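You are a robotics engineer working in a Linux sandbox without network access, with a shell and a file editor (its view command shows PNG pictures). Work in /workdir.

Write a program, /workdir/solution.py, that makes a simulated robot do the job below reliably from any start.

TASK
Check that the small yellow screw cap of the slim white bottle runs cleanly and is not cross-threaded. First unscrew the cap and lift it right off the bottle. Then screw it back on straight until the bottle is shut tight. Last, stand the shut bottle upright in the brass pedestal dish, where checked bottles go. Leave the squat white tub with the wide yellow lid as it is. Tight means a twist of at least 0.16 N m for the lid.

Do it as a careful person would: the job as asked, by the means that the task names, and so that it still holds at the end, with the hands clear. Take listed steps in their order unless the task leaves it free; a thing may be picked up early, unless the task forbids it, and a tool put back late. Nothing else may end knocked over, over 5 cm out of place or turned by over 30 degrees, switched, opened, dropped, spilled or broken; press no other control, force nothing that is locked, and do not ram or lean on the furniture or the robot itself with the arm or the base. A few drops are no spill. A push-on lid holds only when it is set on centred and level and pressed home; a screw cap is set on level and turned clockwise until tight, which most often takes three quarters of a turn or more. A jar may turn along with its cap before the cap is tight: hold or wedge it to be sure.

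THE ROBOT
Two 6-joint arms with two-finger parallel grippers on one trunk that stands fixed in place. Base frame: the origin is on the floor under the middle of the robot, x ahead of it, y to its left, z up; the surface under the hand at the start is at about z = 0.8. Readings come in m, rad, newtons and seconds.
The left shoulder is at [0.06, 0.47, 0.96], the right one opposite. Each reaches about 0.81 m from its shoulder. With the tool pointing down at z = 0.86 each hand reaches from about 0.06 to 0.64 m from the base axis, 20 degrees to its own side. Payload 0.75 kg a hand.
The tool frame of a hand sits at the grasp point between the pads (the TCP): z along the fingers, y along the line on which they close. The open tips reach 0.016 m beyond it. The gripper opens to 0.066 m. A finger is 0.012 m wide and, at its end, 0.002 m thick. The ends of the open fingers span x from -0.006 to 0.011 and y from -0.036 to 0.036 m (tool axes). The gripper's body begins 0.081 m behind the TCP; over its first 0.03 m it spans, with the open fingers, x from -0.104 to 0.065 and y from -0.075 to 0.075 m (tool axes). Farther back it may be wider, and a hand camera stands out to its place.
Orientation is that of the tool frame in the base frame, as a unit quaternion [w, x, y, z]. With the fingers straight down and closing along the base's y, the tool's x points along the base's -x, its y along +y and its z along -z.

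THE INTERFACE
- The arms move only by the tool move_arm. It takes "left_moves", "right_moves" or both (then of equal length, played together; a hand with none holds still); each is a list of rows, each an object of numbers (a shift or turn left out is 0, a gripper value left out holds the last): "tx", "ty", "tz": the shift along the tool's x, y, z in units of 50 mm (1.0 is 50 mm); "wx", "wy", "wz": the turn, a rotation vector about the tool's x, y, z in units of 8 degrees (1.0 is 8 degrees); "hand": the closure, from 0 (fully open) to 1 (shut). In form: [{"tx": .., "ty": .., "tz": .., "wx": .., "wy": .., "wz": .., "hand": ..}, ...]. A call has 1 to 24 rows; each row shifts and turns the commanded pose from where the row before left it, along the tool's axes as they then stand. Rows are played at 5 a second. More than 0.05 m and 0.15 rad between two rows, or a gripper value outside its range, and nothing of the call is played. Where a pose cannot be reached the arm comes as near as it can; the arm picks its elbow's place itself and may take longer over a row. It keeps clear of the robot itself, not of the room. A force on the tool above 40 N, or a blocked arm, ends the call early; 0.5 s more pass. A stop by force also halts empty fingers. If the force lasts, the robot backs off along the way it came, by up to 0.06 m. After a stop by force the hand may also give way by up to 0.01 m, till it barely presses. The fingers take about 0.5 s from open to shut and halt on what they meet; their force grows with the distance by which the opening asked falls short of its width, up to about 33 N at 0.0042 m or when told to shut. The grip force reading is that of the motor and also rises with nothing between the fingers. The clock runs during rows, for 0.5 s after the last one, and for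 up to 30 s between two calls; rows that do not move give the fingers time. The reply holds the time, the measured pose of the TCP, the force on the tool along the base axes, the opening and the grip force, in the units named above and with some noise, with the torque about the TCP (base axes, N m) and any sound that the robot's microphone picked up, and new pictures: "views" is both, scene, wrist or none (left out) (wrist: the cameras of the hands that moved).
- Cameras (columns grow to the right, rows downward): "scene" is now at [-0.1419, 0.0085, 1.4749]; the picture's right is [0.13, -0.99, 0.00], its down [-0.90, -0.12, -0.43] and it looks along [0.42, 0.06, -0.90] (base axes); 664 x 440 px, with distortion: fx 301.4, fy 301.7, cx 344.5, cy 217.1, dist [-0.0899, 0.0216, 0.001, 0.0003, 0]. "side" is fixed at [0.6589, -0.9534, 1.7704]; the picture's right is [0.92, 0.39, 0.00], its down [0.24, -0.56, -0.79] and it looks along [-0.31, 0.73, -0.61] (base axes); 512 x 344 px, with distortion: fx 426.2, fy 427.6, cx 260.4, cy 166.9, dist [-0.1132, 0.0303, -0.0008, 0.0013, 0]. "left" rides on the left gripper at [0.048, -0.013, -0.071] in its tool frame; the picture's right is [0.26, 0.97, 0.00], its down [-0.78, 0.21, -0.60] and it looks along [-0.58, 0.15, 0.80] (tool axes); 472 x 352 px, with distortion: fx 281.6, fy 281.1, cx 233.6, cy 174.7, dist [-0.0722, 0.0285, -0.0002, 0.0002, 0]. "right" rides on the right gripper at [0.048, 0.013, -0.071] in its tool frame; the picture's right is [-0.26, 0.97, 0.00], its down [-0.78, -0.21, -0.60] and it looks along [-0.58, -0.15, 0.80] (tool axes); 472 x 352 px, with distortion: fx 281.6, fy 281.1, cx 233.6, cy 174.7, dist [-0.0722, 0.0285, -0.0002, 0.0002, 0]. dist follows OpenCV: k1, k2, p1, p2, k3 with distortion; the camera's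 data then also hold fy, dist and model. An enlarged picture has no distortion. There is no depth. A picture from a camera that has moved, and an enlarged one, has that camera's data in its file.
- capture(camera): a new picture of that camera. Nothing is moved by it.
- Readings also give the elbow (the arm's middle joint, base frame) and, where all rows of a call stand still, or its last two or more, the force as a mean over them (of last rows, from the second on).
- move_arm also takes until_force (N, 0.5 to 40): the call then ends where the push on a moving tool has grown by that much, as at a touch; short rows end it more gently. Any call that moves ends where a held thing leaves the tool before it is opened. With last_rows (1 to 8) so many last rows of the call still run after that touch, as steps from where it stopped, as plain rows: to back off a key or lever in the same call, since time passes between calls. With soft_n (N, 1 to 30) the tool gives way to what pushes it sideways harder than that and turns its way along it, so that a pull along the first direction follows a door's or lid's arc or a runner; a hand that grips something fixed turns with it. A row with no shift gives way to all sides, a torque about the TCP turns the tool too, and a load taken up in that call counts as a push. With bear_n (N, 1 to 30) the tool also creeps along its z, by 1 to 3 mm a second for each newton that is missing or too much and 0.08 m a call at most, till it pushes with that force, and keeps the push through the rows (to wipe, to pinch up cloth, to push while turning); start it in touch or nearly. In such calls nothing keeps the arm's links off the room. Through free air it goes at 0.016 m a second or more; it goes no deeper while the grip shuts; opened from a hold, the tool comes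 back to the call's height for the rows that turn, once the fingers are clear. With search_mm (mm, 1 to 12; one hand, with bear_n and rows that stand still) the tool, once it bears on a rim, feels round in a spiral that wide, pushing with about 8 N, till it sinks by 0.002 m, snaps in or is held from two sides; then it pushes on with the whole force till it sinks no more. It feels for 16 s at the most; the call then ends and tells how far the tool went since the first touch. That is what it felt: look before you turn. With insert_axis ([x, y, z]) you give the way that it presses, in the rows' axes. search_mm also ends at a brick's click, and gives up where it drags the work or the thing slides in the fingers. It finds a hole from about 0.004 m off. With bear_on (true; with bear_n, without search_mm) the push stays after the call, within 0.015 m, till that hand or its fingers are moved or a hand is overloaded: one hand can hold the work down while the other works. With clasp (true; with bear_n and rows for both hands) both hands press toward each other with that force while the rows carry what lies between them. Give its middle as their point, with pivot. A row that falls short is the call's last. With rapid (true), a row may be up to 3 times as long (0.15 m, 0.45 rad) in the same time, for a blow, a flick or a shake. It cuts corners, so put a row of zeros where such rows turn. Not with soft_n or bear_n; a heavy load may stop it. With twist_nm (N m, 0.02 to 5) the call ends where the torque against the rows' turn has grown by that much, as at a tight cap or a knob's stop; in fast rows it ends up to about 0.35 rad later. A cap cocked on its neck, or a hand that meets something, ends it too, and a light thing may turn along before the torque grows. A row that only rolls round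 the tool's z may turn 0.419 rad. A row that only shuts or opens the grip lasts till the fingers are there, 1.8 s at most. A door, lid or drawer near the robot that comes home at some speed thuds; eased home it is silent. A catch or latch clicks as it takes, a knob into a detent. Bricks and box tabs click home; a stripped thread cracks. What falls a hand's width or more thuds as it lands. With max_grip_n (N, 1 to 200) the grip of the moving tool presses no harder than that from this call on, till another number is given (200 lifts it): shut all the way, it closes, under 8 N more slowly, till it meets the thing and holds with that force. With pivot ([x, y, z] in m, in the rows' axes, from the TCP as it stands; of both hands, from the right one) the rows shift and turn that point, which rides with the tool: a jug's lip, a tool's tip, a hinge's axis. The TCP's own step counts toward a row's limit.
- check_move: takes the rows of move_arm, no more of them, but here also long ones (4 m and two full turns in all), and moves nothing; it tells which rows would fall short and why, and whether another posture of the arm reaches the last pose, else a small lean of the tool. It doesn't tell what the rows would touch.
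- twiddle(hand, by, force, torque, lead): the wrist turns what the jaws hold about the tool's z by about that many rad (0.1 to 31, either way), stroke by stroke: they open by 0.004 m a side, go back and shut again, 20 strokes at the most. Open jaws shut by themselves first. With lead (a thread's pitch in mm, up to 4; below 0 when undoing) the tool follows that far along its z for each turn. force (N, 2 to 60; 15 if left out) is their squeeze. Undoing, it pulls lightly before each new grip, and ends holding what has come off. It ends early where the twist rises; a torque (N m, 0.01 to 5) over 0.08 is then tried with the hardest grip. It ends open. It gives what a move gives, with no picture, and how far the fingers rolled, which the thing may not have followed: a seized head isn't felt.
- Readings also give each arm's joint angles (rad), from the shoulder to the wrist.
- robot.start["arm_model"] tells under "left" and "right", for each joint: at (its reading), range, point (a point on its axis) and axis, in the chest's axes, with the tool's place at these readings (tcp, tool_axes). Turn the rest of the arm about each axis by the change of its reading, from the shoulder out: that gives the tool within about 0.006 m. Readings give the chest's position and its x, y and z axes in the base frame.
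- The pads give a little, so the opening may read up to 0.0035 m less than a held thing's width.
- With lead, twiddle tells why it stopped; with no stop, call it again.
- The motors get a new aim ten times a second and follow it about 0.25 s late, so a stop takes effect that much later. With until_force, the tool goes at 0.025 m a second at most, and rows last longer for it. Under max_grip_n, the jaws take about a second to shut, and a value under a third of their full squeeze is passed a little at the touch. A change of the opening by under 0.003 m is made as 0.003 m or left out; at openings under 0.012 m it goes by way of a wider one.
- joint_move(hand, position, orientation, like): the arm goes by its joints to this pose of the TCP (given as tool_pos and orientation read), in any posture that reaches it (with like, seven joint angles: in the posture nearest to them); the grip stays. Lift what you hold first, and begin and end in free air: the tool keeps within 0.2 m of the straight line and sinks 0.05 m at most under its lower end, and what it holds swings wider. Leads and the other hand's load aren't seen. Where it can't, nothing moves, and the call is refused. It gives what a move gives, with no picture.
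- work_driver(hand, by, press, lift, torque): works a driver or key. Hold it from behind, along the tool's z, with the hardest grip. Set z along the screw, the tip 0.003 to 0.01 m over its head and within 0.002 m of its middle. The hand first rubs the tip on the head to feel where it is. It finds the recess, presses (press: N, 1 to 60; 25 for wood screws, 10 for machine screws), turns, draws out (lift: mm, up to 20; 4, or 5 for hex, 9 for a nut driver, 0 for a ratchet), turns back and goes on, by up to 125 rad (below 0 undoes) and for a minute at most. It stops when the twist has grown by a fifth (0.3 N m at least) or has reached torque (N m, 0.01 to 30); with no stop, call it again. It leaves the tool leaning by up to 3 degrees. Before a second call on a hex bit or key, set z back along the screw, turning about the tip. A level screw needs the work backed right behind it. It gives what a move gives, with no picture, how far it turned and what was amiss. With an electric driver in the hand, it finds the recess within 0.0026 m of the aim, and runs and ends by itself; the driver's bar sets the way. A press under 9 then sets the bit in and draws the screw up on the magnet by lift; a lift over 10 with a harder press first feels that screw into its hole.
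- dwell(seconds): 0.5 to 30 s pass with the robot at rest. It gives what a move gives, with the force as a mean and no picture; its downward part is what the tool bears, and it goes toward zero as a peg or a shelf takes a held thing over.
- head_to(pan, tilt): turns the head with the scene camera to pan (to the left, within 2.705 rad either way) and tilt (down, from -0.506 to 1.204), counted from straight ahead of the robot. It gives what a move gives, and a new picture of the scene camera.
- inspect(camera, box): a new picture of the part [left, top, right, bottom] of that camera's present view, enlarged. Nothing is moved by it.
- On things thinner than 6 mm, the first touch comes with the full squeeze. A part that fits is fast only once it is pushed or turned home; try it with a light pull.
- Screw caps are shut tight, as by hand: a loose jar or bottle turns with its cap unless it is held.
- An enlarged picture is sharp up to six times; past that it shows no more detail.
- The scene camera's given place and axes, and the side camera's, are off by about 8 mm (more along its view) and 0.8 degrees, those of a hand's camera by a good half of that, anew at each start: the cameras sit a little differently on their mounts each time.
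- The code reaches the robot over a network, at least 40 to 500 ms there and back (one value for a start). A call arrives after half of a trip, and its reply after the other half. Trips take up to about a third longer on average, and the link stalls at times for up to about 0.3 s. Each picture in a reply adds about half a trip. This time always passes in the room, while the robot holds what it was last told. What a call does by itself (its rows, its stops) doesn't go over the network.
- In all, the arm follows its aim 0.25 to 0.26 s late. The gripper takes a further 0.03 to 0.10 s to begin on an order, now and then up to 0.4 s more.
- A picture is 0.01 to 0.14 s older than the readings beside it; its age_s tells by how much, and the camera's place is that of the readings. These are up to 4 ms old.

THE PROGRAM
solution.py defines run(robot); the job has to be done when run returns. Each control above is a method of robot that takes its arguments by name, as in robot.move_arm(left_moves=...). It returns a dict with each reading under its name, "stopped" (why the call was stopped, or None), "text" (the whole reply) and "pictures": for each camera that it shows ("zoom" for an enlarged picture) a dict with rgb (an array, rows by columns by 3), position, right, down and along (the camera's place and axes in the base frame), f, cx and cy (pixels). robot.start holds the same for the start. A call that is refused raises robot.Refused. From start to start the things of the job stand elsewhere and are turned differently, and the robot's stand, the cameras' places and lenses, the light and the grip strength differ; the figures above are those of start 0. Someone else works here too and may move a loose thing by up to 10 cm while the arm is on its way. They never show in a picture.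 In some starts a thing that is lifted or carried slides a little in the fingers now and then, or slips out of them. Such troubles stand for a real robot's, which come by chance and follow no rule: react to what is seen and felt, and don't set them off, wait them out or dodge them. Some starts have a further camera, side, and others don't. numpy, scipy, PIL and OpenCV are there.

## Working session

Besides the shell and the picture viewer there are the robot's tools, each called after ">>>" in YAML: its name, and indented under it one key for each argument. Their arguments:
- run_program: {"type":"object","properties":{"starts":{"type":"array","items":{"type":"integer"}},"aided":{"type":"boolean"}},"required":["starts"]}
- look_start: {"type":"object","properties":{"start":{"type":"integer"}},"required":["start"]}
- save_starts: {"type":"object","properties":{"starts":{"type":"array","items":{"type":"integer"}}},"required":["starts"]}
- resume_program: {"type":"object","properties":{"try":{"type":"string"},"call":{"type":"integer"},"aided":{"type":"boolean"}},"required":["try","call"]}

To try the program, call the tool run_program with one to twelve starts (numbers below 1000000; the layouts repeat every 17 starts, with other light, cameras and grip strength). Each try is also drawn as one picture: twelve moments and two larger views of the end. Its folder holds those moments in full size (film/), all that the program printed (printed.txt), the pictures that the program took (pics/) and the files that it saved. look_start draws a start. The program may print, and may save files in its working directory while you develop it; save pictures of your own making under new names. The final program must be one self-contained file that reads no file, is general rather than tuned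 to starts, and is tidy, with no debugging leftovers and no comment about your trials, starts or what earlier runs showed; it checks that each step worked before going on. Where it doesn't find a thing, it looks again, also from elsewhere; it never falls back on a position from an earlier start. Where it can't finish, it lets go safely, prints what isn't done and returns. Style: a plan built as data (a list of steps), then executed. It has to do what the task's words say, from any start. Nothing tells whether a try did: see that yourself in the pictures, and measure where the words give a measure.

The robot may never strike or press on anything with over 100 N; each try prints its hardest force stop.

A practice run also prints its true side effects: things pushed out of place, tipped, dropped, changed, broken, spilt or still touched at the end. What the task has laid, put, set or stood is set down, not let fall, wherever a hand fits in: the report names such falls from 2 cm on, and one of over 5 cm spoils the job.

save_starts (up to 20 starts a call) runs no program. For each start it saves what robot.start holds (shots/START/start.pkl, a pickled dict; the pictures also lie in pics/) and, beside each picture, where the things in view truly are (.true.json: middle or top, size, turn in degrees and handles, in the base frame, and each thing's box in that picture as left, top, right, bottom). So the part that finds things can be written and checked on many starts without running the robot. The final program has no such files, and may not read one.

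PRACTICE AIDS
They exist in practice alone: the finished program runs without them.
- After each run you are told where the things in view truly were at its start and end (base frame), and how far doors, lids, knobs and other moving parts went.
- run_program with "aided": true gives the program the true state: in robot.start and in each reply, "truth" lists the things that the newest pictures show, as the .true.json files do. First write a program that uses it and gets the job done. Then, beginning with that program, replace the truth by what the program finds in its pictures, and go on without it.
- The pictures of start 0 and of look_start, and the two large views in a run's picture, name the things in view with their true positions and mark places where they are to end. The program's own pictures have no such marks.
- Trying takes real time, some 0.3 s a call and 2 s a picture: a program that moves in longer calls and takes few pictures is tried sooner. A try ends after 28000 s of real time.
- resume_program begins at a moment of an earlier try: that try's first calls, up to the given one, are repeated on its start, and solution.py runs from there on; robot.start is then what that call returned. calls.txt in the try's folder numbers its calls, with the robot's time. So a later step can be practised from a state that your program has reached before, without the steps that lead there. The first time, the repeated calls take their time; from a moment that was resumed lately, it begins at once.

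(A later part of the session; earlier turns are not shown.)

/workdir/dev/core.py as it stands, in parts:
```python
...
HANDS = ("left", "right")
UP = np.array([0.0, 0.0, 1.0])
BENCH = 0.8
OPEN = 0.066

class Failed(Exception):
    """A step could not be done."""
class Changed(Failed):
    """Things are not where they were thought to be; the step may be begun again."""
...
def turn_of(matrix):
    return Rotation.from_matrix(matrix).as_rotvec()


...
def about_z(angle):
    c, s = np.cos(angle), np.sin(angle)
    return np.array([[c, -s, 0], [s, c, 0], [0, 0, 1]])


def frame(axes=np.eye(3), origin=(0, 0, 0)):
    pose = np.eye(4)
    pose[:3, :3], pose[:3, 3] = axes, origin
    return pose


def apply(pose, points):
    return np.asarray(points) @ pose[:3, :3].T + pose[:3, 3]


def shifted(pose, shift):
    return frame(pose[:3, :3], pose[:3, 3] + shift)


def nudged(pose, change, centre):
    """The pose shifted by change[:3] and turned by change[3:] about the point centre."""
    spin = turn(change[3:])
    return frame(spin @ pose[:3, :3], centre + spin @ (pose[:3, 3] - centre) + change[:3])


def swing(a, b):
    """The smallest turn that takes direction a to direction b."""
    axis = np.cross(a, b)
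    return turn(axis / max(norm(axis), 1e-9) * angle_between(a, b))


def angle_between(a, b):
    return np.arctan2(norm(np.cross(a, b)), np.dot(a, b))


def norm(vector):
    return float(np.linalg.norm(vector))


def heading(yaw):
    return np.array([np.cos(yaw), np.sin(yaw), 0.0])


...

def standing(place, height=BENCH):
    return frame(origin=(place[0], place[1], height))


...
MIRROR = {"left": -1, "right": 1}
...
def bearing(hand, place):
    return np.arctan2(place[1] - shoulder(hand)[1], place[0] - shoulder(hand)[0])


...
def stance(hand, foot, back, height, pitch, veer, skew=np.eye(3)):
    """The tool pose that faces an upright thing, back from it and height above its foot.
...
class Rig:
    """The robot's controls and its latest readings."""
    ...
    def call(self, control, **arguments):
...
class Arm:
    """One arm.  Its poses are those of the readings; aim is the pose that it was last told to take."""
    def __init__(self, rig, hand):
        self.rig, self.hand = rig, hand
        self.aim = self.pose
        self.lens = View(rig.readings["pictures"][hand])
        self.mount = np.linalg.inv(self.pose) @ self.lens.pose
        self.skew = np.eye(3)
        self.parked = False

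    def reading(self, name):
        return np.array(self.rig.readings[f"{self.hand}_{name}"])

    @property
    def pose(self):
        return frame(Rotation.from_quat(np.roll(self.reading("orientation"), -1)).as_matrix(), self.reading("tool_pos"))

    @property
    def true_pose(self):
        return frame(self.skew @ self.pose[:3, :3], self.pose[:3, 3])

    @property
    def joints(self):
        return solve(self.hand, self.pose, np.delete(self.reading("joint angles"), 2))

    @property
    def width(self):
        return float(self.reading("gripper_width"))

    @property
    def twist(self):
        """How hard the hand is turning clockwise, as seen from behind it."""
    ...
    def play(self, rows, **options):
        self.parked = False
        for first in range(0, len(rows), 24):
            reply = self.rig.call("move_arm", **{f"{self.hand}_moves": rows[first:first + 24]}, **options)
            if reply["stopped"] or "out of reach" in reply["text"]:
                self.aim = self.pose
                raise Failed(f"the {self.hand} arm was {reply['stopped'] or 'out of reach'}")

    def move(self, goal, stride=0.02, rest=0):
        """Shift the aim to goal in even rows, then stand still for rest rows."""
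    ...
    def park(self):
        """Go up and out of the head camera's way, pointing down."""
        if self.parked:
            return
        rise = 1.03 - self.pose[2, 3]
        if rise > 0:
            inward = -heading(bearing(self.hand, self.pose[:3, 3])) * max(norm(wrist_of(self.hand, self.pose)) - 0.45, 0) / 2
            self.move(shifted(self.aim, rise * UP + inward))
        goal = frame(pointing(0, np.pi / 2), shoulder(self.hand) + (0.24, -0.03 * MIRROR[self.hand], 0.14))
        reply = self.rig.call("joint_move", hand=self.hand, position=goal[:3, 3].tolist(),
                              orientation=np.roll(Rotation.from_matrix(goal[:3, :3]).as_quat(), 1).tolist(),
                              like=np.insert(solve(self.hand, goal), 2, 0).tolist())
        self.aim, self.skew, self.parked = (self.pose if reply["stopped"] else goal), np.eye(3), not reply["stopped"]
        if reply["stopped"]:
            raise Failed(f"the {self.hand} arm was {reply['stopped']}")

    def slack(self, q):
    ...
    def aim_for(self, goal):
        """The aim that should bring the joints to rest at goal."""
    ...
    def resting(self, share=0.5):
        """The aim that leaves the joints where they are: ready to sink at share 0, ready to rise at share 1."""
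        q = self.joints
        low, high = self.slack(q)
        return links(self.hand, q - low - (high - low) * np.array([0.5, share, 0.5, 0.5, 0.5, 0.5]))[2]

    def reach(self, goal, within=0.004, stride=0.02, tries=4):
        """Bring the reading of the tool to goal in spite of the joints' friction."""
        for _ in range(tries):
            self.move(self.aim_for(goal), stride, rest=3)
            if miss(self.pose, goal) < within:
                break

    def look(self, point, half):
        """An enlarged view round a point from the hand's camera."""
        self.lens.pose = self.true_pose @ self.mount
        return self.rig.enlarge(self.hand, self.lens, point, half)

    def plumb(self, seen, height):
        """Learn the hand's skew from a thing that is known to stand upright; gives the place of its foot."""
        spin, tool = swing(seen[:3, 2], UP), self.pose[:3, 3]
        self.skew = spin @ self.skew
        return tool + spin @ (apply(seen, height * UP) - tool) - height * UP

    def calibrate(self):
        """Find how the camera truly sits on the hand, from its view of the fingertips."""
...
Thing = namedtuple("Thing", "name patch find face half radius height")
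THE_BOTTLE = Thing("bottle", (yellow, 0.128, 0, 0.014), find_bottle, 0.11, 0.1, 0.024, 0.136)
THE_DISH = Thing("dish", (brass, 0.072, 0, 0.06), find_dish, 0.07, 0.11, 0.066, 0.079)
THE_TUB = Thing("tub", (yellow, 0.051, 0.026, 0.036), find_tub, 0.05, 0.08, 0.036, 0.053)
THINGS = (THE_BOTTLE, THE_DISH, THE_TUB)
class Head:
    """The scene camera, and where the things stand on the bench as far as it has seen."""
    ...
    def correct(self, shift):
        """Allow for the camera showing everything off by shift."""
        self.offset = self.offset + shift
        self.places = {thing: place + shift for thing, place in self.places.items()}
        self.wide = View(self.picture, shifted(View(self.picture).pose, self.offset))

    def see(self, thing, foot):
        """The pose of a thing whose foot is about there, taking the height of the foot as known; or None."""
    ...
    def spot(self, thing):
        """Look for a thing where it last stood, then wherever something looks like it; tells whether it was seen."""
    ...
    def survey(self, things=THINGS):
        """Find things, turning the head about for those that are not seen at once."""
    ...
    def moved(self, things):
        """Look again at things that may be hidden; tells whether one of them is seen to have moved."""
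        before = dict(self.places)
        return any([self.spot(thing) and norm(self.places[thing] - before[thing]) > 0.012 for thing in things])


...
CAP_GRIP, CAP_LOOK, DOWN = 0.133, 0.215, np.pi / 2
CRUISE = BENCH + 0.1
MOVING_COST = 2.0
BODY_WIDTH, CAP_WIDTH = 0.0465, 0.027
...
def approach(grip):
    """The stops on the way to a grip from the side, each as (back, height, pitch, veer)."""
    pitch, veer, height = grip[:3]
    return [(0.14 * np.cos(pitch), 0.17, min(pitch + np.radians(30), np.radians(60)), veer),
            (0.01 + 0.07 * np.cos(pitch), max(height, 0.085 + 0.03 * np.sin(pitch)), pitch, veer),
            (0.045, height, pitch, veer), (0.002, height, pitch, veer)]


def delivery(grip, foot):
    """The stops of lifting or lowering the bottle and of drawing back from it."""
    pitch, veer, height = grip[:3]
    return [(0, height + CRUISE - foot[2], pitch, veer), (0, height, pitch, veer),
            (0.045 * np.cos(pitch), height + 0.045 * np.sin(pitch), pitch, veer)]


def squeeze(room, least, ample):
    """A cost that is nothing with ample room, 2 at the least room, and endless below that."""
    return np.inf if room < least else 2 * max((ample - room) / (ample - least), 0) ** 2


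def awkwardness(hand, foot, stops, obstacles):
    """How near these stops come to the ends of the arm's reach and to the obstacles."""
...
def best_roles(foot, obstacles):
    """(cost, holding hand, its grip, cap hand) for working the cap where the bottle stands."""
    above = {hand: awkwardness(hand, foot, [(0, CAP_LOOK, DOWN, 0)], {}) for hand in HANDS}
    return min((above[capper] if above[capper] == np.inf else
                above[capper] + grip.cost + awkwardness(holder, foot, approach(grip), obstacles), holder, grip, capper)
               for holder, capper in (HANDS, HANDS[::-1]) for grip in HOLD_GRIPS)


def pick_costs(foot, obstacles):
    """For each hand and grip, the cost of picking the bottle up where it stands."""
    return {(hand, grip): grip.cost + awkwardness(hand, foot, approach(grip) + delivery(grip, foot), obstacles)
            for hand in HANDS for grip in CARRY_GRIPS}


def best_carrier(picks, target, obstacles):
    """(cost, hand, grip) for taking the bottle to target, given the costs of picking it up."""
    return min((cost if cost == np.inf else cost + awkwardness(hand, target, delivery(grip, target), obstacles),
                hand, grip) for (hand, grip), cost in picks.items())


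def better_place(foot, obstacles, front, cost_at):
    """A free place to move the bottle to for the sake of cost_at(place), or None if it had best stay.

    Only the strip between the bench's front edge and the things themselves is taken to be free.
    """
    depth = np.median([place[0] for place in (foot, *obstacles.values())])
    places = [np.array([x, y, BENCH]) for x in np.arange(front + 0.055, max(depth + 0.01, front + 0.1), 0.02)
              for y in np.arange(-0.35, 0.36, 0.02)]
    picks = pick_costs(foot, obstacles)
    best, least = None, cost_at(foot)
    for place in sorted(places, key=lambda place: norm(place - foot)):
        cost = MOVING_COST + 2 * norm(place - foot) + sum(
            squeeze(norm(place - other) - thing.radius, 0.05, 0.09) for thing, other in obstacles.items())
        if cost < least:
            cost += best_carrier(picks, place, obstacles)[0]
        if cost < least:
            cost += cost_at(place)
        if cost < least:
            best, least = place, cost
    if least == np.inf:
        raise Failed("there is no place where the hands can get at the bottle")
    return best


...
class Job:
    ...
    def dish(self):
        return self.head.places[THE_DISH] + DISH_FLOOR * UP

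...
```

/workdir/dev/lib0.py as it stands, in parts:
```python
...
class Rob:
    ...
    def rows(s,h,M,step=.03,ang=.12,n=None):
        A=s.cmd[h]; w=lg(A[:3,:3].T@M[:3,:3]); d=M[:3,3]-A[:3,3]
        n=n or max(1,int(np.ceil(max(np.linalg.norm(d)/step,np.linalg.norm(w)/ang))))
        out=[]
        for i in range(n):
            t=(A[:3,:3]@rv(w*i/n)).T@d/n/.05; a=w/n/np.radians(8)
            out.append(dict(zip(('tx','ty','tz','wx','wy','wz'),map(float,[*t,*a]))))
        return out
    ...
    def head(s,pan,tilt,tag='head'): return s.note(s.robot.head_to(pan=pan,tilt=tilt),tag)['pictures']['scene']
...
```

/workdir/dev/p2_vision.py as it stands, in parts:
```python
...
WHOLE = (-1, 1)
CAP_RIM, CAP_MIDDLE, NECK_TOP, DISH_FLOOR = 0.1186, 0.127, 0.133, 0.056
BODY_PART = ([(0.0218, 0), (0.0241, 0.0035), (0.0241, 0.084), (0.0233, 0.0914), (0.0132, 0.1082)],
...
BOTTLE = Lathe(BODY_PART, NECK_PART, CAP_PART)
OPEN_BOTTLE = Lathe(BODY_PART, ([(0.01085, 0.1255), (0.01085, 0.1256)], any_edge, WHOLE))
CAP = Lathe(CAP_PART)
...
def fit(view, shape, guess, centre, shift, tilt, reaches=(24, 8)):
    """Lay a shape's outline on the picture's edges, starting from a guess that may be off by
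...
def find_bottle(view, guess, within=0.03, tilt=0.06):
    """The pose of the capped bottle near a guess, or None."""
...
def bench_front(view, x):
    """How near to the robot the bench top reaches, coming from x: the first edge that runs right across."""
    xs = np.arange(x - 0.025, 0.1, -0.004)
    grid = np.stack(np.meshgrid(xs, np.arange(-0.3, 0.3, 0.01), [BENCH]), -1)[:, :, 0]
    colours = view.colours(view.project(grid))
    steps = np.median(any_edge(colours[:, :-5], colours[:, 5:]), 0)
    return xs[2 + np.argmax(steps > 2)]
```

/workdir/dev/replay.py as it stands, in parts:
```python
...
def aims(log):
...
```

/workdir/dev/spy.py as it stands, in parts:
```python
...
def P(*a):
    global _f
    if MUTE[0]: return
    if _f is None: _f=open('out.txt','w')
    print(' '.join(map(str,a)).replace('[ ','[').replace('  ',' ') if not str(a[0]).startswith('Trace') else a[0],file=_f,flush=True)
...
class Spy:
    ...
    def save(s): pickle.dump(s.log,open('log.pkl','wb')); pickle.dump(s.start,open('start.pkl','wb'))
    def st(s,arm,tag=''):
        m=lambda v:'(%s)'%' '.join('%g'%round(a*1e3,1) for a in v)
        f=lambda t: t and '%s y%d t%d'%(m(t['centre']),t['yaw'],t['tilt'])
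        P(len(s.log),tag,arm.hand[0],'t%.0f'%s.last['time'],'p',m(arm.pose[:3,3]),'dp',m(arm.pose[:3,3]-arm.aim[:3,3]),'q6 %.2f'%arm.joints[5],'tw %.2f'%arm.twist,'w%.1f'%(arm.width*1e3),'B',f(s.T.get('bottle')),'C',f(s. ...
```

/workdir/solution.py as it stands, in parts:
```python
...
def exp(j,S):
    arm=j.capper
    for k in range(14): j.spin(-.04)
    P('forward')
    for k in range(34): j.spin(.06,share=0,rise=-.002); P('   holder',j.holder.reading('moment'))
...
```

```bash
cd /workdir/dev && cp p5_job.py p5_old.txt && python3 - <<'E'
p='p3_arm.py'; s=open(p).read()
s=s.replace('''        self.skew = np.eye(3)
        self.parked = False
''','''        self.droop = np.eye(3)
        self.parked = False
''')
s=s.replace('''    @property
    def true_pose(self):''','''    @property
    def waist(self):
        return about_z(MIRROR[self.hand] * self.reading("joint angles")[0])

    @property
    def skew(self):
        """The turn from the tool as it is read to the tool as it truly is: the droop, which swings with the arm."""
        return self.waist @ self.droop @ self.waist.T

    @property
    def true_pose(self):''')
s=s.replace('''        self.aim, self.skew, self.parked = (self.pose if reply["stopped"] else goal), np.eye(3), not reply["stopped"]
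        if reply["stopped"]:
            raise Failed(f"the {self.hand} arm was {reply['stopped']}")
''','''        self.heed(reply)
        self.aim, self.droop, self.parked = goal, np.eye(3), True
''')
s=s.replace('''            reply = self.rig.call("move_arm", **{f"{self.hand}_moves": rows[first:first + 24]}, **options)
            if reply["stopped"] or "out of reach" in reply["text"]:
                self.aim = self.pose
                raise Failed(f"the {self.hand} arm was {reply['stopped'] or 'out of reach'}")
''','''            self.heed(self.rig.call("move_arm", **{f"{self.hand}_moves": rows[first:first + 24]}, **options))

    def heed(self, reply):
        if reply["stopped"] or "out of reach" in reply["text"]:
            self.aim = self.pose
            raise Changed(f"the {self.hand} arm was {reply['stopped'] or 'out of reach'}")
''')
s=s.replace('''    def plumb(self, seen, height):
        """Learn the hand's skew from a thing that is known to stand upright; gives the place of its foot."""
        spin, tool = swing(seen[:3, 2], UP), self.pose[:3, 3]
        self.skew = spin @ self.skew
        return tool + spin @ (apply(seen, height * UP) - tool) - height * UP
''','''    def plumb(self, seen, axis=UP):
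        """Learn the hand's droop from a thing whose true axis is known; gives the thing's corrected pose."""
        spin = swing(seen[:3, 2], axis)
        self.droop = self.waist.T @ spin @ self.skew @ self.waist
        return nudged(seen, np.append(np.zeros(3), turn_of(spin)), self.pose[:3, 3])
''')
s=s.replace('''    def look(self, point, half):''','''    def descend(self, goal, heights):
        """Come straight down through these heights above goal; tells whether something stopped the hand."""
        self.move(self.aim_for(shifted(goal, heights[0] * UP)))
        self.move(self.aim_for(shifted(goal, heights[1] * UP)), rest=2)
        lag = self.pose[:3, 3] - self.aim[:3, 3]
        for height in heights[2:]:
            self.move(frame(self.aim[:3, :3], goal[:3, 3] + height * UP - lag), rest=3)
            if height < 0.007 and self.pose[2, 3] > goal[2, 3] + height + 0.0022:
                return True
            lag = (lag + self.pose[:3, 3] - self.aim[:3, 3]) / 2
        return False

    def look(self, point, half):''')
open(p,'w').write(s)

p='p2_vision.py'; s=open(p).read()
s=s.replace("NECK_TOP, DISH_FLOOR = 0.1186, 0.127, 0.133, 0.056","NECK_TOP, DISH_SEAT = 0.1186, 0.127, 0.133, 0.06")
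open(p,'w').write(s)

p='p4_plan.py'; s=open(p).read()
s=s.replace("CRUISE = BENCH + 0.1\n","CRUISE = BENCH + 0.105\n")
a=s.index("def better_place(")
s=s[:a]+'''def free_places(start, obstacles, front):
    """(cost, place) for the free places on the bench, the best first: near start and well clear of the obstacles.

    Only the strip between the bench's front edge and the things themselves is taken to be free.
    """
    depth = max(np.median([place[0] for place in (start, *obstacles.values())]) + 0.01, front + 0.1)
    places = [np.array([x, y, BENCH]) for x in np.arange(front + 0.055, depth, 0.02) for y in np.arange(-0.4, 0.41, 0.02)]
    costs = [2 * norm((place - start)[:2]) + sum(squeeze(norm((place - other)[:2]) - thing.radius, 0.05, 0.09)
                                                 for thing, other in obstacles.items()) for place in places]
    return [(costs[k], places[k]) for k in np.argsort(costs) if costs[k] < np.inf]


def cheapest(options, *extras, limit=np.inf):
    """The place of least cost below limit among sorted (cost, place) options, with extra costs added; or None."""
    best = None
    for cost, place in options:
        for extra in extras:
            cost += extra(place) if cost < limit else 0
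        if cost < limit:
            best, limit = place, cost
    return best
'''
open(p,'w').write(s)
E
cat > p5_job.py <<'E'


# ---------------------------------------------------------------- the job

ROLL_END, LEAD = 2.8, 0.003 / (2 * np.pi)
SNUG, FIRM, TIGHT = 0.07, 0.18, 0.25
PROBES = [(0, 0)] * 2 + [(radius * np.cos(angle), radius * np.sin(angle))
                         for radius, count in ((0.0008, 5), (0.0017, 9))
                         for angle in np.arange(count) * 4 * np.pi / count]
SET_DOWN = np.append([0.022, 0.014], np.arange(0.011, -0.02, -0.002))


class Job:
    """The steps of the job and what they hand on to each other."""

    def __init__(self, robot):
        self.rig = Rig(robot)
        self.head = Head(self.rig)
        self.arms = {hand: Arm(self.rig, hand) for hand in HANDS}
        self.front = None           # the bench's front edge
        self.lean = UP              # the axis of the bottle as it stands
        self.holder = None          # the arm that has the bottle
        self.grip = None            # how it has it
        self.in_hand = None         # the bottle's pose in that arm's tool frame
        self.sag = None             # by how much that arm reads heights too high
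        self.capper = None          # the arm that works the cap
        self.axis = None            # the foot of the bottle as that arm reads it
        self.shut_height = None     # the height of that foot, seen with the cap tight
        self.on_neck = None         # that arm's pose with the cap's rim on the neck
        self.bottle_up = self.cap_up = False

    @property
    def bottle(self):
        return self.head.places[THE_BOTTLE]

    @property
    def seat(self):
        return self.head.places[THE_DISH] + DISH_SEAT * UP

    @property
    def obstacles(self):
        return {thing: self.head.places[thing] for thing in (THE_DISH, THE_TUB)}

    @property
    def held(self):
        """The pose of the bottle in the holding hand."""
        return self.holder.true_pose @ self.in_hand

    def get_ready(self):
        for arm in self.arms.values():
            arm.move(shifted(arm.aim, max(1.1 - arm.aim[2, 3], 0) * UP))
        for arm in self.arms.values():
            arm.park()
            arm.calibrate()

    def look_round(self):
        self.head.survey()
        self.front = bench_front(self.head.wide, min(place[0] for place in self.head.places.values()))

    # -- handling the bottle

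    def grasp(self, arm, grip):
        """Take the bottle from the side, looking at it afresh from each stop on the way in."""
        bottle = frame(swing(UP, self.lean), self.bottle)
        *stops, last = approach(grip)
        for stop, (half, within, tilt) in zip(stops, ((0.13, 0.04, 0.06), (0.085, 0.01, 0.025), (0.085, 0.005, 0.015))):
            arm.reach(stance(arm.hand, foot_of(bottle, grip.height), *stop, arm.skew))
            first = stop is stops[0]
            if first and self.head.moved(THINGS):
                raise Changed("something on the bench has been moved")
            seen = find_bottle(arm.look(apply(bottle, 0.07 * UP), half), bottle, within, tilt)
            if seen is not None and norm(seen[:3, 3] - bottle[:3, 3]) < within * 1.5 + 0.012:
                bottle = arm.plumb(seen, self.lean)
            elif first or self.head.moved([THE_BOTTLE]):
                raise Changed("the bottle is not where it stood")
            self.head.correct((bottle[:3, 3] - self.bottle) * LEVEL)
        arm.reach(stance(arm.hand, foot_of(bottle, grip.height), *last, arm.skew), within=0.002, stride=0.01)
        self.holder, self.grip, self.sag = arm, grip, bottle[2, 3] - self.bottle[2]
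        self.close_on(bottle)

    def close_on(self, bottle):
        """Shut the holding hand gently on the bottle that stands between its fingers, then hard."""
        arm = self.holder
        arm.grip(0, force=8)
        arm.move(arm.resting(0.15))
        arm.grip(0)
        if abs(arm.width - self.grip.width) > 0.004:
            raise Changed("the fingers did not close on the bottle")
        self.in_hand = np.linalg.inv(arm.true_pose) @ bottle
        self.sight_bottle()

    def sight_bottle(self):
        """See how the bottle now sits between the fingers; tells whether it was seen."""
        arm = self.holder
        if arm.width < self.grip.width - 0.006:
            raise Changed("the bottle has slipped out of the hand")
        view = arm.look(apply(self.held, 0.07 * UP), 0.085)
        seen, (body, _, _) = fit(view, BOTTLE, self.held, arm.pose[:3, 3], 0.005, (0.07, 0.07, 1e-4), (48, 12))
        if body > 0.45:
            self.in_hand = np.linalg.inv(arm.true_pose) @ seen
        return body > 0.45

    def upright_at(self, place, height):
        """The holding hand's pose that has the bottle upright with its foot at that place and height."""
        arm = self.holder
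        true_axes = swing(self.held[:3, 2], UP) @ arm.true_pose[:3, :3]
        axes = arm.skew.T @ true_axes
        spin = about_z(bearing(arm.hand, place) + self.grip.veer - np.arctan2(axes[1, 2], axes[0, 2]))
        return frame(spin @ axes, np.append(place[:2], height + self.sag) - spin @ true_axes @ self.in_hand[:3, 3])

    def carry_to(self, place, height, stride=0.02):
        self.bottle_up = True
        self.holder.reach(self.upright_at(place, height), stride=stride, tries=2)
        self.sight_bottle()

    def set_down(self, place):
        """Lower the held bottle until something bears it."""
        self.carry_to(place, place[2] + 0.03, stride=0.012)
        if not self.holder.descend(self.upright_at(place, place[2]), SET_DOWN):
            raise Changed("nothing bears the bottle where it should stand")
        self.holder.move(self.holder.resting(0.15))
        self.head.places[THE_BOTTLE] = np.append(self.held[:2, 3], place[2])
        self.bottle_up, self.lean = False, UP

    def carrier(self, foot, target):
        return best_carrier(pick_costs(foot, self.obstacles), target, self.obstacles)

    def pick_up(self, target):
        cost, hand, grip = self.carrier(self.bottle, target)
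        if cost == np.inf:
            raise Changed("no hand can take the bottle where it has to go")
        self.grasp(self.arms[hand], grip)
        self.carry_to(self.held[:3, 3], CRUISE, stride=0.012)

    def make_room(self, cost_at):
        """Stand the bottle elsewhere if that makes what comes next much easier."""
        picks = pick_costs(self.bottle, self.obstacles)
        place = cheapest(free_places(self.bottle, self.obstacles, self.front),
                         lambda place: best_carrier(picks, place, self.obstacles)[0], cost_at,
                         limit=cost_at(self.bottle) - MOVING_COST)
        if place is not None:
            self.pick_up(place)
            if self.head.moved([THE_DISH, THE_TUB]):
                raise Changed("something on the bench has been moved")
            self.carry_to(place, CRUISE)
            self.set_down(place)
            self.let_go()
            self.look_round()

    def hold_bottle(self):
        self.make_room(lambda place: best_roles(place, self.obstacles)[0]
                       + min(self.carrier(place, self.seat)[0], MOVING_COST + 2))
        cost, holder, grip, capper = best_roles(self.bottle, self.obstacles)
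        if cost == np.inf:
            raise Changed("the hands cannot both get at the bottle")
        self.capper = self.arms[capper]
        self.grasp(self.arms[holder], grip)

    def lift_bottle(self):
        self.make_room(lambda place: self.carrier(place, self.seat)[0])
        self.pick_up(self.seat)

    def sight_dish(self):
        """Look at the dish again, and let the head camera learn its offset from the bottle in the hand."""
        self.head.spot(THE_DISH)
        foot = self.held[:3, 3] - self.sag * UP
        seen = self.head.see(THE_BOTTLE, foot)
        if seen is not None and norm(seen[:3, 3] - foot) < 0.025:
            self.head.correct((foot - seen[:3, 3]) * LEVEL)
        if awkwardness(self.holder.hand, self.seat, delivery(self.grip, self.seat), self.obstacles) == np.inf:
            raise Changed("the hand that has the bottle cannot get at the dish")

    def bring_to_dish(self):
        self.head.spot(THE_DISH)
        for height in (CRUISE, self.seat[2] + 0.025):
            for _ in range(4):
                aimed_at = self.seat
                self.carry_to(aimed_at, height)
                self.sight_dish()
                if norm(self.seat - aimed_at) < 0.012:
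                    break
            else:
                raise Changed("the dish does not keep its place")

    def stand_in_dish(self):
        """The bowl slopes, so a bottle that is set off its middle leans toward the middle once it is let go."""
        arm, middle = self.holder, self.seat
        for allowed in np.radians([3, 3, 4, 5, 7]):
            self.set_down(middle)
            arm.grip(OPEN)
            arm.play([{}] * 3)
            if not self.sight_bottle() or angle_between(self.held[:3, 2], UP) < allowed:
                return
            bottle = self.held
            middle = np.append(apply(bottle, 0.04 * UP)[:2], middle[2])
            arm.reach(shifted(arm.pose, (apply(bottle, self.grip.height * UP) - arm.pose[:3, 3]) * LEVEL), within=0.002)
            self.close_on(bottle)
        raise Changed("the bottle does not stand straight in the dish")

    def check_dish(self):
        self.head.survey([THE_DISH])
        seen = self.head.see(THE_BOTTLE, self.seat)
        if seen is None or norm(seen[:3, 3] - self.seat) > 0.02:
            raise Changed("the bottle is not seen standing in the dish")
        if angle_between(seen[:3, 2], UP) > np.radians(7):
            self.lean = seen[:3, 2]
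            raise Changed("the bottle leans in the dish")

    # -- handling the cap

    @property
    def roll(self):
        """How far the cap hand's wrist is turned clockwise from its middle."""
        return self.capper.joints[5] * MIRROR[self.capper.hand]

    def above(self, height, roll):
        """The cap hand's pose on the bottle's axis."""
        return stance(self.capper.hand, self.axis, 0, height, DOWN, 0, self.capper.skew) @ frame(about_z(roll))

    def take_cap(self, roll, heights):
        """Line the cap hand up with the bottle, looking from each height on the way down, and grip the cap."""
        arm = self.capper
        half_way = frame(about_z((roll - self.roll) / 2))
        for _ in range(2):
            arm.move(arm.aim @ half_way)
        for height in heights:
            arm.reach(self.above(height, roll), within=0.0015, stride=0.01, tries=2)
            view = arm.look(self.axis + 0.1 * UP, 0.03 + (height - 0.09) / 2)
            seen = find_bottle(view, frame(origin=self.axis), 0.03, 0.05)
            if seen is None:
                raise Changed("the cap hand does not see the bottle")
            self.axis = foot_of(arm.plumb(seen), CAP_MIDDLE)
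        arm.reach(self.above(CAP_GRIP, roll), within=0.0008, stride=0.006)
        arm.move(arm.resting())
        arm.grip(0)
        if abs(arm.width - CAP_WIDTH) > 0.003:
            raise Changed("the fingers did not close on the cap")

    def regrip(self, roll):
        self.capper.move(self.capper.resting())
        self.capper.grip(0.042)
        self.take_cap(roll, [CAP_GRIP + 0.004])

    def spin(self, angle, share=0.5, rise=0.0):
        """Turn the cap clockwise by an angle, following its thread and leaning up or down by share and rise."""
        arm = self.capper
        arm.move(shifted(arm.resting(share) @ frame(about_z(angle)), (rise - LEAD * angle) * UP))

    def grip_cap(self):
        arm = self.capper
        self.axis = np.append(self.held[:2, 3], BENCH)
        arm.grip(0.046)
        arm.move(shifted(self.above(CAP_LOOK + 0.04, 0), -0.06 * heading(bearing(arm.hand, self.axis))), stride=0.03)
        self.take_cap(ROLL_END, [CAP_LOOK, 0.165, 0.145])
        self.shut_height = self.axis[2]

    def unscrew(self):
        """Break the cap loose, then turn on with a light upward pull until it rises faster than its thread."""
        arm = self.capper
        for _ in range(6):
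            self.spin(-0.5)
        for _ in range(4):
            self.regrip(ROLL_END)
            start = arm.pose[2, 3] - self.holder.pose[2, 3]
            while self.roll > 0.2 - ROLL_END:
                self.spin(-min(0.5, self.roll + ROLL_END), share=1, rise=0.0015)
            if arm.pose[2, 3] - self.holder.pose[2, 3] - start > 0.005:
                return
        raise Failed("the cap does not come loose")

    def sight_neck(self):
        """Find the cap hand's pose that would set the cap level on the middle of the neck."""
        arm = self.capper
        tool = arm.true_pose
        view = arm.look((tool[:3, 3] + self.axis + 0.115 * UP) / 2, 0.055)
        guess = frame(swing(UP, -tool[:3, 2]), tool[:3, 3] + CAP_GRIP * tool[:3, 2])
        cap, (cap_share,) = fit(view, CAP, guess, apply(guess, CAP.middle), 0.004, (0.06, 0.06, 1e-4), (40, 10))
        bottle, (body, mouth) = fit(view, OPEN_BOTTLE, frame(origin=self.axis), self.axis + NECK_TOP * UP, 0.003,
                                    (0.015, 0.015, 1e-4))
        if arm.width < CAP_WIDTH - 0.007 or cap_share < 0.4:
            raise Failed("the cap is no longer in the hand")
        if body < 0.35 or mouth < 0.35:
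            raise Failed("the open neck is not to be seen")
        self.axis, rim = foot_of(bottle, NECK_TOP), apply(cap, CAP_RIM * UP)
        change = np.append(self.axis + NECK_TOP * UP - rim, turn_of(swing(cap[:3, 2], UP)))
        self.on_neck = nudged(arm.pose, change, rim)

    def lift_cap(self):
        arm = self.capper
        self.axis[2], self.cap_up = self.shut_height, True
        for height in (0.155, 0.195):
            arm.reach(frame(arm.pose[:3, :3], np.append(arm.pose[:2, 3], self.axis[2] + height)), stride=0.005, tries=1)
        self.sight_neck()
        if arm.pose[2, 3] - self.on_neck[2, 3] < 0.025:
            raise Failed("the cap is not clear of the bottle")

    def seat_cap(self):
        """Lower the cap gently, again and again about the middle of the neck, until it goes over its rim."""
        arm = self.capper
        for count, offset in enumerate(PROBES * 2):
            if count % 4 == 0:
                arm.reach(shifted(self.on_neck, 0.02 * UP), within=0.002, stride=0.01, tries=2)
                self.sight_neck()
            if not arm.descend(shifted(self.on_neck, (*offset, 0)), (0.015, 0.009, 0.006, 0.0035, 0.0015, -0.0045)):
                break
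        else:
            raise Failed("the cap does not go over the neck")
        self.cap_up = False
        for _ in range(8):
            before = arm.pose[2, 3]
            arm.move(shifted(arm.resting(0), -0.004 * UP), rest=2)
            if before - arm.pose[2, 3] < 0.0005:
                break
        if self.on_neck[2, 3] - arm.pose[2, 3] < 0.008:
            raise Changed("the cap does not go down to its thread")

    def tighten(self):
        """Turn the cap home in short strokes; the twist is counted from what it takes to turn it freely."""
        arm = self.capper
        if angle_between(arm.true_pose[:3, 2], -UP) > np.radians(4):
            self.regrip(-ROLL_END)
        twists, excess, turned = [0.06] * 3, [0], 0
        while min(excess[-2:]) < TIGHT and min(excess[-12:]) < FIRM:
            if turned > 20:
                raise Changed("the cap turns but does not get tight")
            if self.roll > ROLL_END - 0.05:
                self.regrip(-ROLL_END / 2)
            before = self.roll
            self.spin(0.18 if excess[-1] < SNUG else 0.07, share=0, rise=-0.002)
            turned += self.roll - before
            twists.append(arm.twist)
            excess.append(arm.twist - np.median(twists))
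        if turned < 2.5:
            raise Changed("the cap binds before it is down")

    # -- letting go

    def let_go(self):
        """Put down what is held in the air, open the hands, draw them back and park them."""
        if self.cap_up and self.capper.width > CAP_WIDTH - 0.007:
            self.lay_cap_down()
        if self.bottle_up and self.holder.width > self.grip.width - 0.006:
            self.stand_bottle_down()
        self.bottle_up = self.cap_up = False
        for arm in sorted(self.arms.values(), key=lambda arm: arm is self.holder):
            if not arm.parked:
                arm.move(arm.resting())
                arm.grip(OPEN)
                arm.reach(shifted(arm.pose, 0.008 * UP - 0.045 * arm.true_pose[:3, 2]), stride=0.01, tries=1)
                arm.park()

    def nearest_place(self, arm, stops, obstacles):
        place = cheapest(free_places(arm.pose[:3, 3], obstacles, self.front),
                         lambda place: awkwardness(arm.hand, place, stops(place), obstacles))
        if place is None:
            raise Failed("there is no free place within reach")
        return place

    def stand_bottle_down(self):
        self.carry_to(self.held[:3, 3], CRUISE)
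        self.head.moved([THE_DISH, THE_TUB])
        place = self.nearest_place(self.holder, lambda place: delivery(self.grip, place), self.obstacles)
        self.carry_to(place, CRUISE)
        self.set_down(place)

    def lay_cap_down(self):
        arm = self.capper
        obstacles = {**self.obstacles, THE_BOTTLE._replace(radius=0.1): self.bottle}
        place = self.nearest_place(arm, lambda place: [(0, height, DOWN, 0) for height in (0.015, CAP_LOOK)], obstacles)
        for goal in (self.axis + CAP_LOOK * UP, place + CAP_LOOK * UP, place + 0.05 * UP):
            arm.reach(frame(arm.pose[:3, :3], goal))
        arm.descend(frame(arm.pose[:3, :3], place + 0.02 * UP), SET_DOWN)


Step = namedtuple("Step", "name action back")
PLAN = [  # back: how many steps before this one the work begins again when things have changed
    Step("get the hands and their cameras ready", Job.get_ready, 0),
    Step("find the bottle, the dish and the tub", Job.look_round, 0),
    Step("take hold of the bottle", Job.hold_bottle, 1),
    Step("grip the cap", Job.grip_cap, 2),
    Step("unscrew the cap", Job.unscrew, 3),
    Step("lift the cap right off", Job.lift_cap, 4),
    Step("set the cap back on straight", Job.seat_cap, 5),
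    Step("screw the cap tight", Job.tighten, 6),
    Step("let go of the shut bottle", Job.let_go, 0),
    Step("look at the bench again", Job.look_round, 0),
    Step("pick the bottle up", Job.lift_bottle, 1),
    Step("bring it over the dish", Job.bring_to_dish, 2),
    Step("stand it upright in the dish", Job.stand_in_dish, 3),
    Step("take the hands clear", Job.let_go, 0),
    Step("check that it stands there", Job.check_dish, 5),
]
RETRIES = 10


def run(robot):
    job = Job(robot)
    index, retries = 0, 0
    try:
        while index < len(PLAN):
            step = PLAN[index]
            try:
                step.action(job)
                index += 1
            except Changed as change:
                retries += 1
                if retries > RETRIES:
                    raise
                print(f"Could not {step.name}: {change}. Trying again.")
                index -= step.back
                job.let_go()
    except Failed as failure:
        print(f"Stopped: {failure}. Not done: " + "; ".join(step.name for step in PLAN[index:]) + ".")
        try:
            job.let_go()
        except Failed as trouble:
            print(f"The hands are not clear: {trouble}.")
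        return
    print("Done: the cap was off, is back on tight, and the bottle stands in the dish.")
E
python3 - <<'E'
p='p1_geom.py'; s=open(p).read()
s=s.replace('''def standing(place, height=BENCH):
    return frame(origin=(place[0], place[1], height))
''','''def foot_of(pose, height):
    """Where the foot of a thing would be if it stood upright and kept its point at that height."""
    return apply(pose, height * UP) - height * UP
''')
s=s.replace("UP = np.array([0.0, 0.0, 1.0])\n","UP = np.array([0.0, 0.0, 1.0])\nLEVEL = np.array([1.0, 1.0, 0.0])\n")
open(p,'w').write(s)
p='p3_arm.py'; s=open(p).read()
s=s.replace('find_bottle, 0.11, 0.1,','find_bottle, 0.05, 0.1,')
open(p,'w').write(s)
E
cat > devrun.py <<'E'
"""dev only: runs core with tracing"""
import core as C, numpy as np, functools, traceback
from spy import *
import replay
def mm(v): return np.round(np.array(v)*1e3,1)
def deg(v): return np.round(np.degrees(v),1)
def install(S):
    def wrap(owner,name,after=None,before=None):
        f=getattr(owner,name)
        @functools.wraps(f)
        def g(*a,**k):
            if before: before(*a,**k)
            r=f(*a,**k)
            if after: after(r,*a,**k)
            return r
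        setattr(owner,name,g); return g
    def afit(r,view,shape,guess,*a,**k):
        nm=[n for n in dir(C) if getattr(C,n) is shape]
        S.log[-1].setdefault('fits',[]).append((nm and nm[0],view.pose.copy(),guess,r[0],r[1]))
        if nm: P('      fit',len(S.log),S.log[-1]['kw'].get('camera'),nm[0],'d',mm(C.apply(r[0],shape.middle)-C.apply(guess,shape.middle)),'at',mm(r[0][:3,3]),'tilt',deg(r[0][:2,2]),np.round(r[1],2))
    def tru():
        b,c,d=(S.T.get(k) for k in('bottle','lid','dish'))
        if not(b and c and d): return ''
        ax=np.array(c['centre'])-b['centre']; ax/=C.norm(ax)
        return 'true foot-seat %s tilt %s dish %s'%(mm(np.array(b['centre'])-.0665*ax-d['centre']-[0,0,.022]),b['tilt'],mm(d['centre']))
    wrap(C,'fit',afit)
    wrap(C,'find_mount',lambda r,v,w:P('  mount',None if r is None else mm((r-v.pose)[:3,3])))
    wrap(C,'cheapest',lambda r,*a,**k:P('  place',r))
    wrap(C,'bench_front',lambda r,*a,**k:P('  front',round(r,3)))
    wrap(C.Arm,'reach',lambda r,arm,goal,*a,**k:S.st(arm,'  reach '+str(mm(arm.pose[:3,3]-goal[:3,3]))))
    wrap(C.Arm,'grip',lambda r,arm,w,*a,**k:S.st(arm,'  grip F%.0f'%arm.reading('grasp_force')) if w==0 and not k else None)
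    wrap(C.Arm,'plumb',lambda r,arm,*a:P('  plumb',mm(r[:3,3]),'skew',deg(C.turn_of(arm.skew))))
    wrap(C.Arm,'descend',lambda r,arm,g,h:S.st(arm,f'  descend {r} {mm(arm.pose[:3,3]-g[:3,3])}'))
    wrap(C.Arm,'park',lambda r,arm:S.st(arm,'  parked'))
    wrap(C.Head,'spot',lambda r,h,t:P('  spot',t.name,r,h.places.get(t),'offset',mm(h.offset)))
    wrap(C.Job,'grasp',before=lambda j,arm,p:P('GRASP',arm.hand,round(np.degrees(p.pitch)),round(np.degrees(p.veer)),p.height))
    wrap(C.Job,'spin',lambda r,j,*a,**k:S.st(j.capper,'    spin'))
    wrap(C.Job,'sight_neck',lambda r,j:P('  neck',mm(j.on_neck[:3,3])))
    wrap(C.Job,'sight_bottle',lambda r,j:P('  held',r,'w%.0f'%(j.holder.width*1e3),mm(j.held[:3,3]-j.sag*C.UP),'tilt',deg(j.held[:2,2]),'grip at',mm(-C.apply(np.linalg.inv(j.in_hand),[0,0,0])[2]),tru()))
    wrap(C.Job,'sight_dish',lambda r,j:P('  foot-seat',mm(j.held[:3,3]-j.sag*C.UP-j.seat),tru()))
    def step(s):
        def act(j): P('STEP',len(S.log),s.name,'t%.0f'%S.last['time']); s.action(j)
        return s._replace(action=act)
    C.PLAN[:]=[step(s) for s in C.PLAN]
    return tru
def run(robot,prefix=None,exp=None):
    S=Spy(robot,prefix,exp is not None); tru=install(S)
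    C.print=lambda *a:(P('PRINT',*a),print(*a))
    jobs=[]; init=C.Job.__init__
    def ini(j,r): jobs.append(j); init(j,r)
    C.Job.__init__=ini
    try:
        try: C.run(S)
        except Takeover:
            for l,aim in replay.aims(S.log): pass
            for h in aim: jobs[0].arms[h].aim=aim[h]
            exp(jobs[0],S)
        P('END',tru())
    except Exception: P(traceback.format_exc()); raise
    finally: S.save()
E
sh build.sh && python3 -c "import core" && printf "import sys; sys.path.insert(0,'/workdir/dev')\nfrom devrun import run\n" > ../solution.py; cp ../solution.py stub.py
```

```text
(no output)
```

>>> run_program:
  starts: [0,2,6,10]
  aided: true

```text
start 0: the program ran to its end; ended at 251 s after 203 calls; force stops 0; side effects: none; picture: runs/017_start0/film.png
truly, at the start (base frame, m): micellar water bottle middle [0.286, 0.172, 0.866], turned 171.0 degrees; pedestal dish top [0.262, 0.376, 0.856], turned 107.0 degrees; pedestal dish middle [0.262, 0.376, 0.838], turned 107.0 degrees; lid middle [0.286, 0.172, 0.927], turned 171.0 degrees; neck scarf middle [0.661, -0.451, 0.805], its own corners [[0.482, -0.262, 0.809], [0.478, -0.609, 0.805], [0.82, -0.625, 0.812], [0.825, -0.279, 0.805]], 100% lying open; fourth bench drawer middle [0.408, -0.568, 0.673], slid to 0.0 (shut 0.0, open 0.34); right yoke tassel cord middle [0.624, 0.511, 0.805]; lid middle [0.33, -0.12, 0.848], turned -90.0 degrees; polish dauber middle [0.52, -0.13, 0.837], turned -90.0 degrees; body butter jar middle [0.33, -0.12, 0.825], turned -90.0 degrees; lint roller middle [0.52, -0.78, 0.826], turned -90.0 degrees; right neck tassel cord middle [0.696, 0.535, 0.805]
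truly, at the end (base frame, m): micellar water bottle middle [0.262, 0.375, 0.927], turned -160.0 degrees; pedestal dish top [0.262, 0.376, 0.856], turned 107.0 degrees; lid middle [0.26, 0.375, 0.988], turned 62.0 degrees; pedestal dish middle [0.262, 0.376, 0.838], turned 107.0 degrees; right yoke tassel cord middle [0.624, 0.511, 0.805]; fourth bench drawer middle [0.408, -0.568, 0.673], slid to 0.0 (shut 0.0, open 0.34)
truly, parts that move: fourth bench drawer slides from 0 (shut) to 340 (open) mm: 0 at the start, 0 to 0 on the way, 0 at the end; second bench drawer slides from 0 (shut) to 340 (open) mm: 0 at the start, 0 to 0 on the way, 0 at the end; third bench drawer slides from 0 (shut) to 340 (open) mm: -0 at the start, -0 to -0 on the way, -0 at the end
Done: the cap was off, is back on tight, and the bottle stands in the dish.

start 2: the program ran to its end; ended at 368 s after 294 calls; force stops 0; side effects: none; picture: runs/017_start2/film.png
truly, at the start (base frame, m): micellar water bottle middle [0.506, -0.161, 0.866], turned -18.0 degrees; pedestal dish top [0.439, -0.01, 0.856], turned 145.0 degrees; lid middle [0.506, -0.161, 0.927], turned -18.0 degrees; lid middle [0.415, -0.31, 0.848], turned -90.0 degrees; body butter jar middle [0.415, -0.31, 0.825], turned -90.0 degrees; pedestal dish middle [0.439, -0.01, 0.838], turned 145.0 degrees; polish dauber middle [0.57, -0.13, 0.837], turned -90.0 degrees; polish lid middle [0.58, -0.04, 0.815], turned -90.0 degrees; shoe brush middle [0.675, -0.1, 0.82], turned -85.0 degrees; third bench drawer middle [0.458, -0.063, 0.673], slid to -0.0 (shut 0.0, open 0.34)
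truly, at the end (base frame, m): micellar water bottle middle [0.438, -0.009, 0.927], turned 5.0 degrees; pedestal dish top [0.439, -0.01, 0.856], turned 144.0 degrees; lid middle [0.415, -0.31, 0.848], turned -90.0 degrees; body butter jar middle [0.415, -0.31, 0.825], turned -90.0 degrees
truly, parts that move: third bench drawer slides from 0 (shut) to 340 (open) mm: -0 at the start, -0 to -0 on the way, -0 at the end; fourth bench drawer slides from 0 (shut) to 340 (open) mm: 0 at the start, 0 to 0 on the way, 0 at the end
Done: the cap was off, is back on tight, and the bottle stands in the dish.

start 6: the program ran to its end; ended at 5 s after 5 calls; force stops 0; side effects: none; picture: runs/017_start6/film.png
truly, at the start (base frame, m): micellar water bottle middle [0.396, -0.119, 0.866], turned -30.0 degrees; pedestal dish top [0.273, -0.099, 0.856], turned -3.0 degrees; lid middle [0.396, -0.119, 0.927], turned -30.0 degrees; pedestal dish middle [0.273, -0.099, 0.838], turned -3.0 degrees; lid middle [0.33, -0.366, 0.848], turned -90.0 degrees; polish lid middle [0.53, -0.04, 0.815], turned -90.0 degrees; body butter jar middle [0.33, -0.366, 0.825], turned -90.0 degrees; polish tin middle [0.53, -0.04, 0.808], turned -90.0 degrees; polish dauber middle [0.52, -0.13, 0.837], turned -90.0 degrees; shoe brush middle [0.625, -0.1, 0.82], turned -85.0 degrees
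truly, at the end (base frame, m): micellar water bottle middle [0.396, -0.119, 0.866], turned -30.0 degrees; pedestal dish top [0.273, -0.099, 0.856], turned -3.0 degrees; lid middle [0.396, -0.119, 0.927], turned -30.0 degrees; pedestal dish middle [0.273, -0.099, 0.838], turned -3.0 degrees; lid middle [0.33, -0.366, 0.848], turned -90.0 degrees; body butter jar middle [0.33, -0.366, 0.825], turned -90.0 degrees; polish lid middle [0.53, -0.04, 0.815], turned -90.0 degrees; polish dauber middle [0.52, -0.13, 0.837], turned -90.0 degrees; polish tin middle [0.53, -0.04, 0.808], turned -90.0 degrees; shoe brush middle [0.625, -0.1, 0.82], turned -85.0 degrees
Could not get the hands and their cameras ready: the left arm was out of reach. Trying again.
Stopped: the left hand cannot reach its place. Not done: get the hands and their cameras ready; find the bottle, the dish and the tub; take hold of the bottle; grip the cap; unscrew the cap; lift the cap right off; set the cap back on straight; screw the cap tight; let go of the shut bottle; look at the bench again; pick the bottle up; bring it over the dish; stand it upright in the dish; take the hands clear; check that it stands there.
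The hands are not clear: the left hand cannot reach its place.

start 10: the program ran to its end; ended at 285 s after 225 calls; force stops 0; side effects: none; picture: runs/017_start10/film.png
truly, at the start (base frame, m): micellar water bottle middle [0.38, -0.094, 0.866], turned 43.0 degrees; pedestal dish top [0.264, 0.086, 0.856], turned 161.0 degrees; lid middle [0.38, -0.094, 0.927], turned 43.0 degrees; lid middle [0.33, -0.209, 0.848], turned -90.0 degrees; pedestal dish middle [0.264, 0.086, 0.838], turned 161.0 degrees; body butter jar middle [0.33, -0.209, 0.825], turned -90.0 degrees; polish dauber middle [0.52, -0.13, 0.837], turned -90.0 degrees; polish lid middle [0.53, -0.04, 0.815], turned -90.0 degrees; polish tin middle [0.53, -0.04, 0.808], turned -90.0 degrees; shoe brush middle [0.625, -0.1, 0.82], turned -85.0 degrees; neck scarf middle [0.66, -0.451, 0.805], its own corners [[0.482, -0.262, 0.809], [0.477, -0.609, 0.805], [0.82, -0.625, 0.812], [0.825, -0.279, 0.805]], 100% lying open
truly, at the end (base frame, m): micellar water bottle middle [0.264, 0.086, 0.927], turned 54.0 degrees; pedestal dish top [0.264, 0.087, 0.856], turned 160.0 degrees; lid middle [0.33, -0.209, 0.848], turned -90.0 degrees; body butter jar middle [0.33, -0.209, 0.825], turned -90.0 degrees; lid middle [0.264, 0.085, 0.988], turned -96.0 degrees; right yoke tassel cord middle [0.624, 0.511, 0.805]; fourth bench drawer middle [0.408, -0.568, 0.673], slid to 0.0 (shut 0.0, open 0.34)
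truly, parts that move: fourth bench drawer slides from 0 (shut) to 340 (open) mm: 0 at the start, 0 to 0 on the way, 0 at the end
Done: the cap was off, is back on tight, and the bottle stands in the dish.
```

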